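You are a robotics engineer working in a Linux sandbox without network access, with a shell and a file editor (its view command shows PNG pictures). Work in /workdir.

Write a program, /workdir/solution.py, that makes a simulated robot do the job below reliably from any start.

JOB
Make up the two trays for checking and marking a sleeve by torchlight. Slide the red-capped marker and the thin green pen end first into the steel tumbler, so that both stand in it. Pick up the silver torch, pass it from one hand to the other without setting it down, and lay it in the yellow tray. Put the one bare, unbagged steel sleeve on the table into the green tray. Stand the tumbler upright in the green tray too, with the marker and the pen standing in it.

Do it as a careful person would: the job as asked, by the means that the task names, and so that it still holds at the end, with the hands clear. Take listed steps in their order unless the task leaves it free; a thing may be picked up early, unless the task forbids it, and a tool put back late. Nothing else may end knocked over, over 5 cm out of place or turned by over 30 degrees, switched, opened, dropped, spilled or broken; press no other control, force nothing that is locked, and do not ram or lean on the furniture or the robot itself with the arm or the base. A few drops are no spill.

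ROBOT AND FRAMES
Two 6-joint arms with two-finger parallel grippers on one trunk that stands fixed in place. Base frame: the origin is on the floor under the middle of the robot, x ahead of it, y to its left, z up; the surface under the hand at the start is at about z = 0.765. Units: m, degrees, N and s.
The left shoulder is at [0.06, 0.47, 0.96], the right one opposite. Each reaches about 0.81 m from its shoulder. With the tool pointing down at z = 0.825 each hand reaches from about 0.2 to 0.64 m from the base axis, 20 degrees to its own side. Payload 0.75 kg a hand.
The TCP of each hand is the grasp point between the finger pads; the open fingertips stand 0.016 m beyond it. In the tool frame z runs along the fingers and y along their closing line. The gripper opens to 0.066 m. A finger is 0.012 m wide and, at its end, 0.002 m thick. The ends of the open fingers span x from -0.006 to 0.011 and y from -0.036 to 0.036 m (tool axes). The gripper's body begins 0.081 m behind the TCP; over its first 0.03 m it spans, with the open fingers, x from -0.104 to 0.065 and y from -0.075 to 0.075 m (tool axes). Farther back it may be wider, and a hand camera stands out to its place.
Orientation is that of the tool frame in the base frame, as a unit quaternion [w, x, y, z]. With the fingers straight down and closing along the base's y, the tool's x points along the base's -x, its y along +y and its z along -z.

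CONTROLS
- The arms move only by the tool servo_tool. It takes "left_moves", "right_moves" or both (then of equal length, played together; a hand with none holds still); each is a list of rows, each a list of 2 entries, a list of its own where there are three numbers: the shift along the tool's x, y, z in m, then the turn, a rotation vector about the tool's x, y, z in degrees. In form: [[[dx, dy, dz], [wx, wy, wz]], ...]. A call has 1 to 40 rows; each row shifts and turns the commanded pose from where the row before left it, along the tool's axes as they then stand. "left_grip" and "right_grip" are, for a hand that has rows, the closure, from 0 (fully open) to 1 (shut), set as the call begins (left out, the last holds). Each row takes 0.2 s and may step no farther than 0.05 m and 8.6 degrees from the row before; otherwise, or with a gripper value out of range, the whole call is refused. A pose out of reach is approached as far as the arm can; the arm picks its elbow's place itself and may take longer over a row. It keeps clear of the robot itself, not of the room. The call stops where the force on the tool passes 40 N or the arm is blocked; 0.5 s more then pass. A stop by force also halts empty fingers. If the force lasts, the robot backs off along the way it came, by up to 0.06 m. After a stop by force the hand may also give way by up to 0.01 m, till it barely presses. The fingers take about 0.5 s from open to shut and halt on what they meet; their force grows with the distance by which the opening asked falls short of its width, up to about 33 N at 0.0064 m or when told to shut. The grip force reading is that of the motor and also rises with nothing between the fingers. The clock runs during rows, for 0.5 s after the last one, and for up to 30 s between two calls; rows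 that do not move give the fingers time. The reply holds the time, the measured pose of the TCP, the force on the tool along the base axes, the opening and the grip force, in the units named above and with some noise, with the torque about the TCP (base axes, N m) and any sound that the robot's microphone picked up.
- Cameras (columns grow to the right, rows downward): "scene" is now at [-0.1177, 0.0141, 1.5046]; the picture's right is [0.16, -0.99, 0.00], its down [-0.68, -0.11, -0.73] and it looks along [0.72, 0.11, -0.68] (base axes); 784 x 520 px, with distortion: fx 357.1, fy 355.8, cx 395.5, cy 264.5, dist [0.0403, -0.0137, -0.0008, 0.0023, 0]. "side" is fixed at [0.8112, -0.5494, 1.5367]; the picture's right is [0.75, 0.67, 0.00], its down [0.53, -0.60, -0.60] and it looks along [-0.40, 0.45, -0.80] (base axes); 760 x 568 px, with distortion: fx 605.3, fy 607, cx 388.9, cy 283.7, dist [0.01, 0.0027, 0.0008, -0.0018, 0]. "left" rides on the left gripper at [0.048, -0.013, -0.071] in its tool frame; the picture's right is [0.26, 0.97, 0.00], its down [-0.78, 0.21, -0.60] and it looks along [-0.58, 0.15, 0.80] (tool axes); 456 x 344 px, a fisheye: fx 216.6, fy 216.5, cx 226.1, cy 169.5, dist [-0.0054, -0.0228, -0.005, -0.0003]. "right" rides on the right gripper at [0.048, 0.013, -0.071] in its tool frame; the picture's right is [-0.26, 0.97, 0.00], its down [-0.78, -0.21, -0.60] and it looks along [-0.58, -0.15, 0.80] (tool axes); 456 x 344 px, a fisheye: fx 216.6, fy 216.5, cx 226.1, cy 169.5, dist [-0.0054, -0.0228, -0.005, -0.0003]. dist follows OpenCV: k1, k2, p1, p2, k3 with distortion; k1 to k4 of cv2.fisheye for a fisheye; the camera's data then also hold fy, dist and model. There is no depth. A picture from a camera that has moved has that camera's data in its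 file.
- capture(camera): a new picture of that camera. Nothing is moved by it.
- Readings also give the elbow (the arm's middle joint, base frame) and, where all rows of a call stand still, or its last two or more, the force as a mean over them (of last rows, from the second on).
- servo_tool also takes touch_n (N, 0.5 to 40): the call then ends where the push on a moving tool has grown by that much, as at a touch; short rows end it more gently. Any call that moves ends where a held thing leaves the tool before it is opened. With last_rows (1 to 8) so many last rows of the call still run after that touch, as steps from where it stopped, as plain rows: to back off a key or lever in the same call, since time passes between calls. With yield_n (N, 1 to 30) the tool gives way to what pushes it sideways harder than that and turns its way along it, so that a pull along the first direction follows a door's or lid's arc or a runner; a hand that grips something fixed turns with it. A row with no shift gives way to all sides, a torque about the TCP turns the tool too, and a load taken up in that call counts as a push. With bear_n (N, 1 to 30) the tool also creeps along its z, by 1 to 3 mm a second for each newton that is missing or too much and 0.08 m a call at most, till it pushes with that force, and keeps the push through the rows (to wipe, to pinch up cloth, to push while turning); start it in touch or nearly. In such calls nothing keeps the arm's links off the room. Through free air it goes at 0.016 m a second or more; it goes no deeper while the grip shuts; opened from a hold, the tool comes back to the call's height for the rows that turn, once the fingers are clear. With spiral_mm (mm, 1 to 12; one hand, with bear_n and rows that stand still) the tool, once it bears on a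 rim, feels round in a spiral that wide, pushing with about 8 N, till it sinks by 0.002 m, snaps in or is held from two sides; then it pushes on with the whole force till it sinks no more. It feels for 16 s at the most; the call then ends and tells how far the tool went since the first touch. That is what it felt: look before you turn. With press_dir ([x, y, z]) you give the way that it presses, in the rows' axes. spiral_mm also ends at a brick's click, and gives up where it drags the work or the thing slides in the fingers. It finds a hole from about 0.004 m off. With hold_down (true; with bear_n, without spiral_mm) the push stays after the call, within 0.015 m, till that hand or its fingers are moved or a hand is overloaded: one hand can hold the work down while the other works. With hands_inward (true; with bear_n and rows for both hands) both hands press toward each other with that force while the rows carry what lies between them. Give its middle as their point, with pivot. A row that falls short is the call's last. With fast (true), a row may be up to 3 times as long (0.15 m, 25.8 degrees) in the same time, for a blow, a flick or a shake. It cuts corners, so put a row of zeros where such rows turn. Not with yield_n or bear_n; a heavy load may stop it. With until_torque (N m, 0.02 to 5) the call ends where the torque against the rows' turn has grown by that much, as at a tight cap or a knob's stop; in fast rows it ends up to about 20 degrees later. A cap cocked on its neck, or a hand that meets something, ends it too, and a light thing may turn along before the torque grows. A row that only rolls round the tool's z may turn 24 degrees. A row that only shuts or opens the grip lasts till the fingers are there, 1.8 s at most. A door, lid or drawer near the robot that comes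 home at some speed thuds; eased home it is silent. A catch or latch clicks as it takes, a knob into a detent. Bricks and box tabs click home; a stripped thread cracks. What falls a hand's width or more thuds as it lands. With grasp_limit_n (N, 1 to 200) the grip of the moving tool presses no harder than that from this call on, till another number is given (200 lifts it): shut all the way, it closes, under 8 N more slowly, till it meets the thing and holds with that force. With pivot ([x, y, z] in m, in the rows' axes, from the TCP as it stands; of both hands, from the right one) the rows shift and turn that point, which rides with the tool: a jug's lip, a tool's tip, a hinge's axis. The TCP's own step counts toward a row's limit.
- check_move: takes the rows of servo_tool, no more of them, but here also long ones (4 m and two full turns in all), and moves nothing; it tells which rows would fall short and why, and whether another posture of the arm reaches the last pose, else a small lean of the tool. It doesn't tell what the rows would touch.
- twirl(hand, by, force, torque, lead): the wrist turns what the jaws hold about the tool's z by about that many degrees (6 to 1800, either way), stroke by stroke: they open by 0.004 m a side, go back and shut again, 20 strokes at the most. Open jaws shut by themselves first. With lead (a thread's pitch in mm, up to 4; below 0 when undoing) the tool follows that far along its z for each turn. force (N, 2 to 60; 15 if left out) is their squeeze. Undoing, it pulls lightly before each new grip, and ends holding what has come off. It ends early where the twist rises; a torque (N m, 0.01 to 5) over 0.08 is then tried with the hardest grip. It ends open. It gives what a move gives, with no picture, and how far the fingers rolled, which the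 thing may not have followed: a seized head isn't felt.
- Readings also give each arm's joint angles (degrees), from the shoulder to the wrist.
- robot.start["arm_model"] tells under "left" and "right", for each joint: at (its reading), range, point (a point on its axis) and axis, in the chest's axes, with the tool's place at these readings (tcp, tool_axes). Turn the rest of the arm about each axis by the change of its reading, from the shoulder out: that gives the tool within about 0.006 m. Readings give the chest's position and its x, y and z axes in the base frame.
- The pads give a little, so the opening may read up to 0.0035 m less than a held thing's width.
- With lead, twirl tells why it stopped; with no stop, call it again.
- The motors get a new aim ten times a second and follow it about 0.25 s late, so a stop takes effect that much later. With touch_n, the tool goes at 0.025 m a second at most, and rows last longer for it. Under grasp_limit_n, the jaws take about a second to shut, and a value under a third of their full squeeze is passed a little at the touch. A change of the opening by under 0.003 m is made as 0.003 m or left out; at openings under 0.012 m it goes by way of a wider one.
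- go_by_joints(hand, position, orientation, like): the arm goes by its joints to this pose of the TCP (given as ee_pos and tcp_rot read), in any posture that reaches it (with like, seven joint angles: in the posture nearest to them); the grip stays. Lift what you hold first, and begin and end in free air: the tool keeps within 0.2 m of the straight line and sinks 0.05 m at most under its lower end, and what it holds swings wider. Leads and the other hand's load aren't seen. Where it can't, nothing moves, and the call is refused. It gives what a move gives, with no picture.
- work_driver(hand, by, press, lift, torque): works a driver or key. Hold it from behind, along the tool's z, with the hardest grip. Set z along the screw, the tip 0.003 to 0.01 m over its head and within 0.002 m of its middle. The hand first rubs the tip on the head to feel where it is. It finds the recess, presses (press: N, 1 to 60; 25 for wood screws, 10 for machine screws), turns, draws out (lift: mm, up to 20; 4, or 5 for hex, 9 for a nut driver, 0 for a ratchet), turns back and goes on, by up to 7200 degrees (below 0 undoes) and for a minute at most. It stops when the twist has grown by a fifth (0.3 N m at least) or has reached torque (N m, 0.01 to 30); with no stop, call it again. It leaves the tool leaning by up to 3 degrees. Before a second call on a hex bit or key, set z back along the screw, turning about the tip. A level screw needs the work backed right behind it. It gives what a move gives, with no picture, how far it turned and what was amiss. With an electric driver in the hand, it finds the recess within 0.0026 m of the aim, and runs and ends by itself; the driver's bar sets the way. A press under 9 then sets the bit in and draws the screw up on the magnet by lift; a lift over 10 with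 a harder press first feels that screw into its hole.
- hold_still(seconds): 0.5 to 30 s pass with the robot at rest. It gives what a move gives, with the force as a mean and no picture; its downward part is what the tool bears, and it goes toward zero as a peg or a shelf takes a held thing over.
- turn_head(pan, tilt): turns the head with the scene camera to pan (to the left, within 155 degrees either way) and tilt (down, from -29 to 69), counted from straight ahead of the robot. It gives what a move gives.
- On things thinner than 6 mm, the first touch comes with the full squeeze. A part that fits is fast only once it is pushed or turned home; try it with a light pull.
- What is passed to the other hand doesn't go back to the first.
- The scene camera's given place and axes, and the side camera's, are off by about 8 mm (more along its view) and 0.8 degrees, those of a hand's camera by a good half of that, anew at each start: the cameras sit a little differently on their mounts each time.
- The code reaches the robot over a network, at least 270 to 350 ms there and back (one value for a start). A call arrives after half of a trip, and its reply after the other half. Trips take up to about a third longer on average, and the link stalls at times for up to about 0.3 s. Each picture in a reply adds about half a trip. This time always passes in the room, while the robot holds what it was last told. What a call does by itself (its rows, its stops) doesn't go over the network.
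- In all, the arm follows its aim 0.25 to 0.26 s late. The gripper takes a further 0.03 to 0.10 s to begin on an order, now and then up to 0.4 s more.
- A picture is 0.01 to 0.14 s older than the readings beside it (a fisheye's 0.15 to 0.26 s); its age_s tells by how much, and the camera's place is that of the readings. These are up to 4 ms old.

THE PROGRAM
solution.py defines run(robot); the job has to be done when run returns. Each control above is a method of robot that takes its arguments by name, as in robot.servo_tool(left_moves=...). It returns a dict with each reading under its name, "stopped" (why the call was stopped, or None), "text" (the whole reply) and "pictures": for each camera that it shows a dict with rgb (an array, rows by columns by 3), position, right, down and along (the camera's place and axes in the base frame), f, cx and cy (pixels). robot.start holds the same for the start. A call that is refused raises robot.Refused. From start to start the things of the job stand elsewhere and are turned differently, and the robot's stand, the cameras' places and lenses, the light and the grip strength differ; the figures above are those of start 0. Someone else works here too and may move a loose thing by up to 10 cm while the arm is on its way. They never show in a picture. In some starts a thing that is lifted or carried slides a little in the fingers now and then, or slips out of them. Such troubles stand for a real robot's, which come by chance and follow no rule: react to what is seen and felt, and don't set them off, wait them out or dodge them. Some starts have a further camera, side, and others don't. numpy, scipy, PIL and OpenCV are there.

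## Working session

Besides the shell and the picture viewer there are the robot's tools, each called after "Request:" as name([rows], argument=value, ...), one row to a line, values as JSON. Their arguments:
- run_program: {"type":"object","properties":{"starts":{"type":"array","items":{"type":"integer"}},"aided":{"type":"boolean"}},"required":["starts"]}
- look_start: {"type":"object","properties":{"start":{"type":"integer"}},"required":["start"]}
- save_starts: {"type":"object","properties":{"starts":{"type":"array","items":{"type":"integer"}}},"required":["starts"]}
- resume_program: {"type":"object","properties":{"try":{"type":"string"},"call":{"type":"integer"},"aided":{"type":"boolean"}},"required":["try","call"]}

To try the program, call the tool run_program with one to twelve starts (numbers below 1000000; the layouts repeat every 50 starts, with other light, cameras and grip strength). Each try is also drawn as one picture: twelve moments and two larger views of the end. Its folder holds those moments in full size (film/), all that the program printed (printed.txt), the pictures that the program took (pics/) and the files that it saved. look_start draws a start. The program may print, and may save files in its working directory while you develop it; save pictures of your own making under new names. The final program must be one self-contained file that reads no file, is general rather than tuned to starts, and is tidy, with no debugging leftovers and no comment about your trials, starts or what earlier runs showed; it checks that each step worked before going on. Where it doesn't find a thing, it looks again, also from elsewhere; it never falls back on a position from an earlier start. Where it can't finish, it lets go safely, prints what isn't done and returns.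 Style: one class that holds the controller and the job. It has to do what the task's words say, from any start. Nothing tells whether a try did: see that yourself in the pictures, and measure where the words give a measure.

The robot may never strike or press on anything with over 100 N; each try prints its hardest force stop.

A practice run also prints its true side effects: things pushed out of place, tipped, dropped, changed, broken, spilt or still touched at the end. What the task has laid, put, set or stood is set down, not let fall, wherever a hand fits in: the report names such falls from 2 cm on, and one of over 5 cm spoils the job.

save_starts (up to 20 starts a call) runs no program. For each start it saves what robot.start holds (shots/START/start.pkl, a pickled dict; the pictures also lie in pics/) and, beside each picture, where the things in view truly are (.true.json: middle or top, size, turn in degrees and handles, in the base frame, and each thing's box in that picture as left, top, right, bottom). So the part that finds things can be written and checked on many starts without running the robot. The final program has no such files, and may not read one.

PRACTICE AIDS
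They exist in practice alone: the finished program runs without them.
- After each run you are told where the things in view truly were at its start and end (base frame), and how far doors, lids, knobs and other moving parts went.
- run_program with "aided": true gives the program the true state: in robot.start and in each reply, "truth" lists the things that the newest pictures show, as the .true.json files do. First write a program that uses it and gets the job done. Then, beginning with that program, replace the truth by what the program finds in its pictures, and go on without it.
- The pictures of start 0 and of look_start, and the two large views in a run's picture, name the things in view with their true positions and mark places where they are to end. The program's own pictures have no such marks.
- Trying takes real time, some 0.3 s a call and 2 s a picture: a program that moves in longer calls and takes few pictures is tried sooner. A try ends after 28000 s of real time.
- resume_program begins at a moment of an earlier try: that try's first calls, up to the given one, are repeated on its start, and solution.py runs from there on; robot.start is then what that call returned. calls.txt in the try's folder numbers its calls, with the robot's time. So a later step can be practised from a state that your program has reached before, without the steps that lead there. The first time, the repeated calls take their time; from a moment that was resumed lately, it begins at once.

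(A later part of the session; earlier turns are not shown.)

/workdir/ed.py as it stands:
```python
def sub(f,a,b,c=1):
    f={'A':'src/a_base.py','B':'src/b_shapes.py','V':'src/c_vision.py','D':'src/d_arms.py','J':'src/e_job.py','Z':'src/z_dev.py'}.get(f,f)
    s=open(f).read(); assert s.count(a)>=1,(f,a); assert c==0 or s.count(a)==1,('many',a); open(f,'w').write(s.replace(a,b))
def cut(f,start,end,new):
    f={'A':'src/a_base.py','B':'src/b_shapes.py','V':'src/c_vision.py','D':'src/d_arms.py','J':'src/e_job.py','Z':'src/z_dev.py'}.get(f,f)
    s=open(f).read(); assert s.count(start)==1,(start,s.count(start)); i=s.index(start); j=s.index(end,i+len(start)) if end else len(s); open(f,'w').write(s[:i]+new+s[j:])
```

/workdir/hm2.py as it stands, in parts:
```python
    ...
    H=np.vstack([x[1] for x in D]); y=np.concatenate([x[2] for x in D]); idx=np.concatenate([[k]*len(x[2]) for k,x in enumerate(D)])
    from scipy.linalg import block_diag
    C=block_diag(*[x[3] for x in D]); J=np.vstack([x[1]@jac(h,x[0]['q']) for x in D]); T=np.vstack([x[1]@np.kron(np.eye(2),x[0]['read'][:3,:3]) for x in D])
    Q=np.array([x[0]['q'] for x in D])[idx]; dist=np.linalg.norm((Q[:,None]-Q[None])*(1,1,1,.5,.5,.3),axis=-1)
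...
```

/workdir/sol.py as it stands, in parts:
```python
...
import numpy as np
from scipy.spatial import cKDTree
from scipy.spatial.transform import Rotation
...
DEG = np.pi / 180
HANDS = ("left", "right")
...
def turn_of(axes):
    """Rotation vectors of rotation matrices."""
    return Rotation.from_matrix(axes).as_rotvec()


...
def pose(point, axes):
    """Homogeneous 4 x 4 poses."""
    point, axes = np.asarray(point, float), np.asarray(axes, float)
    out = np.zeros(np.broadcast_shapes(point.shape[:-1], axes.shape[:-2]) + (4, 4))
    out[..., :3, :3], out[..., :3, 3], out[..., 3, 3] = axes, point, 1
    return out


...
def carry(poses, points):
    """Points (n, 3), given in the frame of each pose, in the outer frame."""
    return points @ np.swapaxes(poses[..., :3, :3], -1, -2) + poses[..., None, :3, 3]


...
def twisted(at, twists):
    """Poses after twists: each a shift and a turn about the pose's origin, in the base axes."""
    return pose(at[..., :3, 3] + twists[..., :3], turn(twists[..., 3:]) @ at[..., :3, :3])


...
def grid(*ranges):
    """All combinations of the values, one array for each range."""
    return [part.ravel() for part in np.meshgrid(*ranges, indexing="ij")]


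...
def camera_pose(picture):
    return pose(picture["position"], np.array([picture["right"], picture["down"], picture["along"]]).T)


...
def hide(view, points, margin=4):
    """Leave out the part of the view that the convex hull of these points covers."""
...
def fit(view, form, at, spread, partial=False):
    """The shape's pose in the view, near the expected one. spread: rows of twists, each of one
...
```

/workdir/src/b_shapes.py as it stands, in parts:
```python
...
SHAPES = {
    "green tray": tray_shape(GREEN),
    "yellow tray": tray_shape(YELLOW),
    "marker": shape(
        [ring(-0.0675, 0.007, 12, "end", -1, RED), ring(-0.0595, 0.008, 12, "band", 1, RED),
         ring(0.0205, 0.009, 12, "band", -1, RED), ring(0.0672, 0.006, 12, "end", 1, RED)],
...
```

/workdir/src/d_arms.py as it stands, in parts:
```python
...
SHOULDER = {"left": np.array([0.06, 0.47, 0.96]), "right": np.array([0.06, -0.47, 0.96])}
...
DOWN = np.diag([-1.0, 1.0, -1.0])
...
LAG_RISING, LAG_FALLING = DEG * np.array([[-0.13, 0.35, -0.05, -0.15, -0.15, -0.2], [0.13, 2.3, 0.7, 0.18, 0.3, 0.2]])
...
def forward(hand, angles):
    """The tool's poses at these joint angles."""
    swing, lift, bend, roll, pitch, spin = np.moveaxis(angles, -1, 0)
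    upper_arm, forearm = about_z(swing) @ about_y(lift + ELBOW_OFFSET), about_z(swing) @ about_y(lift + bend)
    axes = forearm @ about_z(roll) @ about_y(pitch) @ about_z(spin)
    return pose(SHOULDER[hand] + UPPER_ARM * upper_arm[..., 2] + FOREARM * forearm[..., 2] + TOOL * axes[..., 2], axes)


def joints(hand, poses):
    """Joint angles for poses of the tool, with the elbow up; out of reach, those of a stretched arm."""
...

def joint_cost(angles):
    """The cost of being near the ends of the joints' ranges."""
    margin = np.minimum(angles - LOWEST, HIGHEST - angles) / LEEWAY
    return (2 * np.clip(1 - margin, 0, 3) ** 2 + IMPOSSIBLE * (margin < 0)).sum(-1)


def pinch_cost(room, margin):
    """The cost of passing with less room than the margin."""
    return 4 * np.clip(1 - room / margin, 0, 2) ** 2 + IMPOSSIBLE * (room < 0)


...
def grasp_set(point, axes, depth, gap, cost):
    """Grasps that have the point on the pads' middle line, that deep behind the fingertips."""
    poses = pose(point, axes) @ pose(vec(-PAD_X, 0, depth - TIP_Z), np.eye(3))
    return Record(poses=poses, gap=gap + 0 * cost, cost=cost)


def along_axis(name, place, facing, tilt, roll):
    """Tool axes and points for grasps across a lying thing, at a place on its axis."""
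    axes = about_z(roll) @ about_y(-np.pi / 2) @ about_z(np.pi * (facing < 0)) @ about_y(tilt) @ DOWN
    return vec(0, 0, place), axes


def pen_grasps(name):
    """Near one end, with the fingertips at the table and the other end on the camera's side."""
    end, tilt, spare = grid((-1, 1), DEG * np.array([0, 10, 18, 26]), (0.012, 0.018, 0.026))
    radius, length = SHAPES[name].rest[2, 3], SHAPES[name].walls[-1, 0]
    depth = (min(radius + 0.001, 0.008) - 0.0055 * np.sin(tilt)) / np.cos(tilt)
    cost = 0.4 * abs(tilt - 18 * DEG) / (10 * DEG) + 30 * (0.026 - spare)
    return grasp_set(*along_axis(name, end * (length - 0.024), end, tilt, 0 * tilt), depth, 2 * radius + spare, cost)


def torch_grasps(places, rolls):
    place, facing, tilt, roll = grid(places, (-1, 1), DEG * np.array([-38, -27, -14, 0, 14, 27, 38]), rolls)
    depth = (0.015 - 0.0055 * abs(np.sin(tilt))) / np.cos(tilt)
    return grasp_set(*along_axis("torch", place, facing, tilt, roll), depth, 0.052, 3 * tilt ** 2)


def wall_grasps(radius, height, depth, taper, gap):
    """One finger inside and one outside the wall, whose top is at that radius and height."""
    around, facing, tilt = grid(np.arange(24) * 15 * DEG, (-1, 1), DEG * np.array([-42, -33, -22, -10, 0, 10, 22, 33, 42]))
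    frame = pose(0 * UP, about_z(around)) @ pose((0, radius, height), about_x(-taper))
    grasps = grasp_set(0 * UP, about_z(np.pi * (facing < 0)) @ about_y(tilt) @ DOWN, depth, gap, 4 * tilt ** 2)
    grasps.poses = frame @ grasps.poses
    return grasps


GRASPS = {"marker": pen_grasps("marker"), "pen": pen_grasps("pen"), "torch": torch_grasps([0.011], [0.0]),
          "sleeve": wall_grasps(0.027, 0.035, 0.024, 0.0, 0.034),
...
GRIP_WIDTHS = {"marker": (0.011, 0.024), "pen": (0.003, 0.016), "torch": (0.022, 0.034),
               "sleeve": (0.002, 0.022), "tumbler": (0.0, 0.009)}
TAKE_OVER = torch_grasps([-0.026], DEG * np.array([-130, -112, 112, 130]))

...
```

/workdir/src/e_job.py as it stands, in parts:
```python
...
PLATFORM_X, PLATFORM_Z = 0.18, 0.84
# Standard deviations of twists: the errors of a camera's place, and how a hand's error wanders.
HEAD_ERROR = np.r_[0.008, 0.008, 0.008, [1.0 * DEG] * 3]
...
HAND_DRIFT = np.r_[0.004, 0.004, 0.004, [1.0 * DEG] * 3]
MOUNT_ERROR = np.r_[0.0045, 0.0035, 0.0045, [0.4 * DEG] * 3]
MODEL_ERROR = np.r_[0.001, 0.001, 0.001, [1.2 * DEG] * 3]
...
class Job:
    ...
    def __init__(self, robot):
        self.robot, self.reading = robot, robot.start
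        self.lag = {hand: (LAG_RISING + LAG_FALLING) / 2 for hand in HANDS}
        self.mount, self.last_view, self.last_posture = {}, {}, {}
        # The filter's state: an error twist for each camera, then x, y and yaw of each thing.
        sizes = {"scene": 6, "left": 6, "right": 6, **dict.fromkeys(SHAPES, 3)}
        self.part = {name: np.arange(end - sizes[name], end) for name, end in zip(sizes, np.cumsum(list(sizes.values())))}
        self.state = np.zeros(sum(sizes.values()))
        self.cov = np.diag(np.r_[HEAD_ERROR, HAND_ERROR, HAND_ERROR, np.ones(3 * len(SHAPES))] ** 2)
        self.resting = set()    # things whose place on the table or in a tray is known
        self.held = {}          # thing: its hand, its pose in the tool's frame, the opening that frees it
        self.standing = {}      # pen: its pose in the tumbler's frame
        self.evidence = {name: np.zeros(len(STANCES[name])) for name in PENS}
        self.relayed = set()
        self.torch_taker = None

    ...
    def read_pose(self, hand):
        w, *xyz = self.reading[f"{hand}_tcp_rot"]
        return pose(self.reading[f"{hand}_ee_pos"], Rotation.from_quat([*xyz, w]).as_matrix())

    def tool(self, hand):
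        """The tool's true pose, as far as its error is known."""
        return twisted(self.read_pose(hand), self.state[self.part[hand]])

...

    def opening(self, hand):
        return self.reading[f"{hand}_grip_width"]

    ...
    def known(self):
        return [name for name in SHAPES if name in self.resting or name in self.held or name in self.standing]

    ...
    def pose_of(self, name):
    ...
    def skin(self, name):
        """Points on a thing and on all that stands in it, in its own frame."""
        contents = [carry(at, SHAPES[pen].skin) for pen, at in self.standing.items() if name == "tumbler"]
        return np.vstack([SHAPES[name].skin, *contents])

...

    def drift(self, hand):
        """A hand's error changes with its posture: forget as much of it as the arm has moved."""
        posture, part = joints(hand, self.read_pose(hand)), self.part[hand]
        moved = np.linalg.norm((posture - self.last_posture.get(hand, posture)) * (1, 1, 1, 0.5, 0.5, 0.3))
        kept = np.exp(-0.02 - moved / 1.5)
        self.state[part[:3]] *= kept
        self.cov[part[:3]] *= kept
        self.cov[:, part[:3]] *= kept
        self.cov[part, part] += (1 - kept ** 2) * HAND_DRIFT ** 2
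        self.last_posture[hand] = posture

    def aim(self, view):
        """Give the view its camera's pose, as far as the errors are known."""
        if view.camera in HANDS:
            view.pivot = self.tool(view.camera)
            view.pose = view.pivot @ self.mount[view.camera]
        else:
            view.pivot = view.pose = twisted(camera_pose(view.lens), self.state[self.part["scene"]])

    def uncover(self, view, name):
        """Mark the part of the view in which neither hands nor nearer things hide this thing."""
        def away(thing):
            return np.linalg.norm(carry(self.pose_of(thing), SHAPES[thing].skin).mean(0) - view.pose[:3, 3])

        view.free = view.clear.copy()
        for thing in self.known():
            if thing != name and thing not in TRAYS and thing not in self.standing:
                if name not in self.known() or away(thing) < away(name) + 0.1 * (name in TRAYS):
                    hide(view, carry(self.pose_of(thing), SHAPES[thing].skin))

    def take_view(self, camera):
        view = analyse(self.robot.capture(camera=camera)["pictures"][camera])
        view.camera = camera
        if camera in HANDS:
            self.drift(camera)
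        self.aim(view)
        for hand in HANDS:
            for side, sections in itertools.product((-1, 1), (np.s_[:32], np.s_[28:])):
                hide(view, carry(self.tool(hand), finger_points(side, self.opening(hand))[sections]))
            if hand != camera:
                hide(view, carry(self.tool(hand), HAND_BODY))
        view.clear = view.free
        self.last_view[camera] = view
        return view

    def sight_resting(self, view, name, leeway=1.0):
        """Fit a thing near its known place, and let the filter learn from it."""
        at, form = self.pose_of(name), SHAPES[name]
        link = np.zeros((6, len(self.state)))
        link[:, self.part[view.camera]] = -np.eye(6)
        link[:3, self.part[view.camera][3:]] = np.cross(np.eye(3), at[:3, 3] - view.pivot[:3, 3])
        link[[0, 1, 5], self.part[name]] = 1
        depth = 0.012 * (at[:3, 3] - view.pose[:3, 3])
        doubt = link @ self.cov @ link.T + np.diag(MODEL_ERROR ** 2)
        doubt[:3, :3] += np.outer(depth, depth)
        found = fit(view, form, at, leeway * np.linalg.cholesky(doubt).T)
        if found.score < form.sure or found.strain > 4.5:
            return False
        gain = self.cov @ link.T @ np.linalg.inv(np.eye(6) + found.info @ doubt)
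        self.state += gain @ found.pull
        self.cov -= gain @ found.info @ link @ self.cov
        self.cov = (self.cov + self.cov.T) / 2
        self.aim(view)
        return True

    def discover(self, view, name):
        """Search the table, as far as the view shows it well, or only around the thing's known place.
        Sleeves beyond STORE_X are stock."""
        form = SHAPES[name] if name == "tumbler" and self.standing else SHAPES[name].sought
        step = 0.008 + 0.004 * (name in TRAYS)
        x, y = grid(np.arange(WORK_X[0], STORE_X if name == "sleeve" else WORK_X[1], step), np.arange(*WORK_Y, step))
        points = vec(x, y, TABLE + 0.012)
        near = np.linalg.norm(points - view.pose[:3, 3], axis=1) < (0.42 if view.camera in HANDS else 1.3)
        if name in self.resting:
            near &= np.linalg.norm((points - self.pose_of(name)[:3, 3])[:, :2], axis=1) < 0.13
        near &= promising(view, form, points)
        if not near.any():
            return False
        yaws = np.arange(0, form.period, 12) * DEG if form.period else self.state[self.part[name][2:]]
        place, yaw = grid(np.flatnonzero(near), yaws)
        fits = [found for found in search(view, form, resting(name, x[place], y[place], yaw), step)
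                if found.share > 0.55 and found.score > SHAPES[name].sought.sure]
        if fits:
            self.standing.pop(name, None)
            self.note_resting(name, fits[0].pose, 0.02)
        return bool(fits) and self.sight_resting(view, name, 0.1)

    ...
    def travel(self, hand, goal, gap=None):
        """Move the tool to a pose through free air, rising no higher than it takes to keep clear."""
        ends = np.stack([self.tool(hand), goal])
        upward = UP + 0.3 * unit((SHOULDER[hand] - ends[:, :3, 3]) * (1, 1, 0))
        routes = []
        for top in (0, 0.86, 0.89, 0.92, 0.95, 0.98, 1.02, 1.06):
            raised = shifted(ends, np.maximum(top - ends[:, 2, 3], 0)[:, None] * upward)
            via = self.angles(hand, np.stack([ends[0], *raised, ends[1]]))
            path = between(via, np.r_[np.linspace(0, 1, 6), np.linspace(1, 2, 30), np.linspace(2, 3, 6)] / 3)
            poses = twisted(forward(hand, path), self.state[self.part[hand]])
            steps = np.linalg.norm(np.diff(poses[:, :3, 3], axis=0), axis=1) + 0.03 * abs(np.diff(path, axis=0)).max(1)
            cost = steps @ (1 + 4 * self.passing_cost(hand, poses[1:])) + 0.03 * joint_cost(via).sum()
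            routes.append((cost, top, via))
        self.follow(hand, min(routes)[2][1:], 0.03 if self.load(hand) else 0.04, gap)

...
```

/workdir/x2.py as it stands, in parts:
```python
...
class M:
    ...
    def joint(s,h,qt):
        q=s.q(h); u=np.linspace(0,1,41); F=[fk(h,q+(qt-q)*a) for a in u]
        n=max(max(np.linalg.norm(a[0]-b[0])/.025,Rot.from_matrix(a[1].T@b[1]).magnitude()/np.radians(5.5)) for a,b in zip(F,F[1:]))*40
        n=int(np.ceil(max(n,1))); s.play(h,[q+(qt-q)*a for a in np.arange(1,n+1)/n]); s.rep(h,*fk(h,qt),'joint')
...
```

```bash
cd /workdir && cp -r src src_old1 && cat > t.py <<'E'
from ed import *
# ---- arms
sub('D','''def joint_cost(angles):''','''def sway(hand, angles):
    """The tool's twist for a unit turn of each joint, one column a joint."""
    at, near = forward(hand, angles), forward(hand, angles + 1e-5 * np.eye(6))
    return np.hstack([(near - at)[:, :3, 3], turn_of(near[:, :3, :3] @ at[:3, :3].T)]).T / 1e-5


def joint_cost(angles):''')
sub('D','''IMPOSSIBLE * (room < 0)''','''IMPOSSIBLE * (room < -0.003)''')
cut('D','def pen_grasps(name):','def wall_grasps','''def pen_grasps(name):
    """Near one end, with the fingertips at the table and the hand leaning away from the other end."""
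    end, side, tilt, spare = grid((-1, 1), (-1, 1), DEG * np.array([0, 10, 18, 26]), (0.012, 0.018, 0.026))
    radius, length = SHAPES[name].rest[2, 3], SHAPES[name].walls[-1, 0]
    depth = (min(radius + 0.001, 0.008) - 0.0055 * np.sin(tilt)) / np.cos(tilt)
    cost = 0.4 * abs(tilt - 18 * DEG) / (10 * DEG) + 30 * (0.026 - spare) + 0.5 * (side < 0)
    return grasp_set(*along_axis(end * (length - 0.024), end * side, tilt * side, 0), depth, 2 * radius + spare, cost)


def torch_grasps(place, rolls):
    facing, tilt, roll, gap = grid((-1, 1), DEG * np.array([-38, -27, -14, 0, 14, 27, 38]), DEG * np.array(rolls),
                                   (0.040, 0.052))
    depth = (0.015 - 0.0055 * abs(np.sin(tilt))) / np.cos(tilt)
    return grasp_set(*along_axis(place, facing, tilt, roll), depth, gap, 3 * tilt ** 2 + 2 * (abs(roll) - abs(roll).min()))


''')
sub('D','def along_axis(name, place,','def along_axis(place,')
sub('D','torch_grasps([0.011], [0.0])','torch_grasps(0.011, (-10, 0, 10))')
sub('D','torch_grasps([-0.026], DEG * np.array([-130, -112, 112, 130]))','torch_grasps(-0.026, (-130, -112, 112, 130))')
sub('D','"tumbler": (0.0, 0.009)}','"tumbler": (0.0012, 0.009)}')

# ---- filter
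sub('A','from scipy.spatial import cKDTree','from scipy.linalg import block_diag\nfrom scipy.spatial import cKDTree')
cut('J','# Standard deviations of twists','MOUNT_ERROR','''# Standard deviations of twists: the error of the head's camera; that of a hand at its usual place,
# which comes from offsets of the joints; the rest of it, which wanders with the posture.
HEAD_ERROR = np.r_[0.008, 0.008, 0.008, [1.0 * DEG] * 3]
HAND_ERROR = np.r_[0.0022, 0.0022, 0.0022, [2.8 * DEG] * 3]
HAND_DRIFT = np.r_[0.003, 0.003, 0.003, [0.7 * DEG] * 3]
''')
cut('J','        self.lag = {hand','        self.resting = set()','''        self.lag = {hand: (LAG_RISING + LAG_FALLING) / 2 for hand in HANDS}
        self.mount, self.last_posture = {}, {hand: self.posture(hand) for hand in HANDS}
        # The filter's state: the head's error twist, each arm's joint offsets and error twist,
        # and each thing's x, y and yaw.
        doubts = {"scene": np.diag(HEAD_ERROR), **dict.fromkeys(SHAPES, np.eye(3))}
        for hand in HANDS:
            usual = sway(hand, joints(hand, pose(SHOULDER[hand] + (0.43, 0, -0.01), DOWN)))
            doubts[hand] = block_diag(np.linalg.solve(usual, np.diag(HAND_ERROR)), np.diag(HAND_DRIFT))
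        ends = np.cumsum([len(doubt) for doubt in doubts.values()])
        self.part = {name: np.arange(end - len(doubts[name]), end) for name, end in zip(doubts, ends)}
        self.state = np.zeros(ends[-1])
        self.cov = block_diag(*(doubt @ doubt.T for doubt in doubts.values()))
''')
cut('J','    def tool(self, hand):','    def opening','''    def posture(self, hand):
        return joints(hand, self.read_pose(hand))

    def reached(self, hand, angles):
        """Where the tool truly is when the joints read these angles, as far as the errors are known."""
        offsets, twist = self.state[self.part[hand]].reshape(2, 6)
        return twisted(forward(hand, angles + offsets), twist)

    def angles(self, hand, poses):
        """The readings of the joints at which the tool truly has these poses."""
        offsets, twist = self.state[self.part[hand]].reshape(2, 6)
        return joints(hand, twisted(poses, -twist)) - offsets

    def tool(self, hand):
        return self.reached(hand, self.posture(hand))

''')
sub('J','joints(hand, self.read_pose(hand))','self.posture(hand)',0)
sub('J','''    def posture(self, hand):
        return self.posture(hand)''','''    def posture(self, hand):
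        return joints(hand, self.read_pose(hand))''')
cut('J','    def drift(self, hand):','    def uncover','''    def drift(self, hand):
        """Forget as much of a hand's error twist as its arm has moved."""
        posture, part = self.posture(hand), self.part[hand][6:]
        kept = np.exp(-0.005 - np.linalg.norm((posture - self.last_posture[hand]) * (1, 1, 1, 0.5, 0.5, 0.3)) / 3)
        self.state[part] *= kept
        self.cov[part] *= kept
        self.cov[:, part] *= kept
        self.cov[part, part] += (1 - kept ** 2) * HAND_DRIFT ** 2
        self.last_posture[hand] = posture

    def aim(self, view):
        """Give the view its camera's pose, as far as the errors are known."""
        if view.camera in HANDS:
            view.pose = self.tool(view.camera) @ self.mount[view.camera]
        else:
            view.pose = twisted(camera_pose(view.lens), self.state[self.part["scene"]])

    def link(self, view, carrier, point):
        """The twist of a point that rides with the head or a hand, for each change of the filter's state."""
        link, part = np.zeros((6, len(self.state))), self.part[carrier]
        link[:, part[-6:]] = np.eye(6)
        if carrier in HANDS:
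            link[:, part[:6]] = sway(carrier, self.posture(carrier) + self.state[part[:6]])
        origin = self.tool(carrier) if carrier in HANDS else view.pose
        link[:3] += np.cross(link[3:].T, point - origin[:3, 3]).T
        return link

''')
sub('J','''hide(view, carry(self.pose_of(thing), SHAPES[thing].skin))

    def take_view''','''hide(view, carry(self.pose_of(thing), self.skin(thing) if thing in self.held else SHAPES[thing].skin))

    def take_view''')
sub('J','''        if camera in HANDS:
            self.drift(camera)
        self.aim(view)
''','''        for hand in HANDS:
            self.drift(hand)
        self.aim(view)
''')
sub('J','''        self.last_view[camera] = view
''','')
cut('J','    def sight_resting(self','        if found.score < form.sure or','''    def sight(self, view, name, leeway=1.0):
        """Fit a thing near its known place, at rest or in the other hand, and let the filter learn from it."""
        at, form, hold = self.pose_of(name), SHAPES[name], self.held.get(name)
        link = -self.link(view, view.camera, at[:3, 3])
        if hold:
            link += self.link(view, hold.hand, at[:3, 3])
        else:
            link[[0, 1, 5], self.part[name]] = 1
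        depth = 0.012 * (at[:3, 3] - view.pose[:3, 3])
        doubt = link @ self.cov @ link.T + np.diag(((2.5 if hold else 1) * MODEL_ERROR) ** 2)
        doubt[:3, :3] += np.outer(depth, depth)
        found = fit(view, form, at, leeway * np.linalg.cholesky(doubt).T, partial=bool(hold))
''')
sub('J','self.sight_resting(','self.sight(',0)
sub('J','twisted(forward(hand, path), self.state[self.part[hand]])','self.reached(hand, path)')
E
python3 t.py && grep -n "last_view" src/*.py
```

```text
src/e_job.py:291:        view = self.last_view[hand]
src/e_job.py:724:            self.last_view[hand] = analyse(self.robot.start["pictures"][hand])
```

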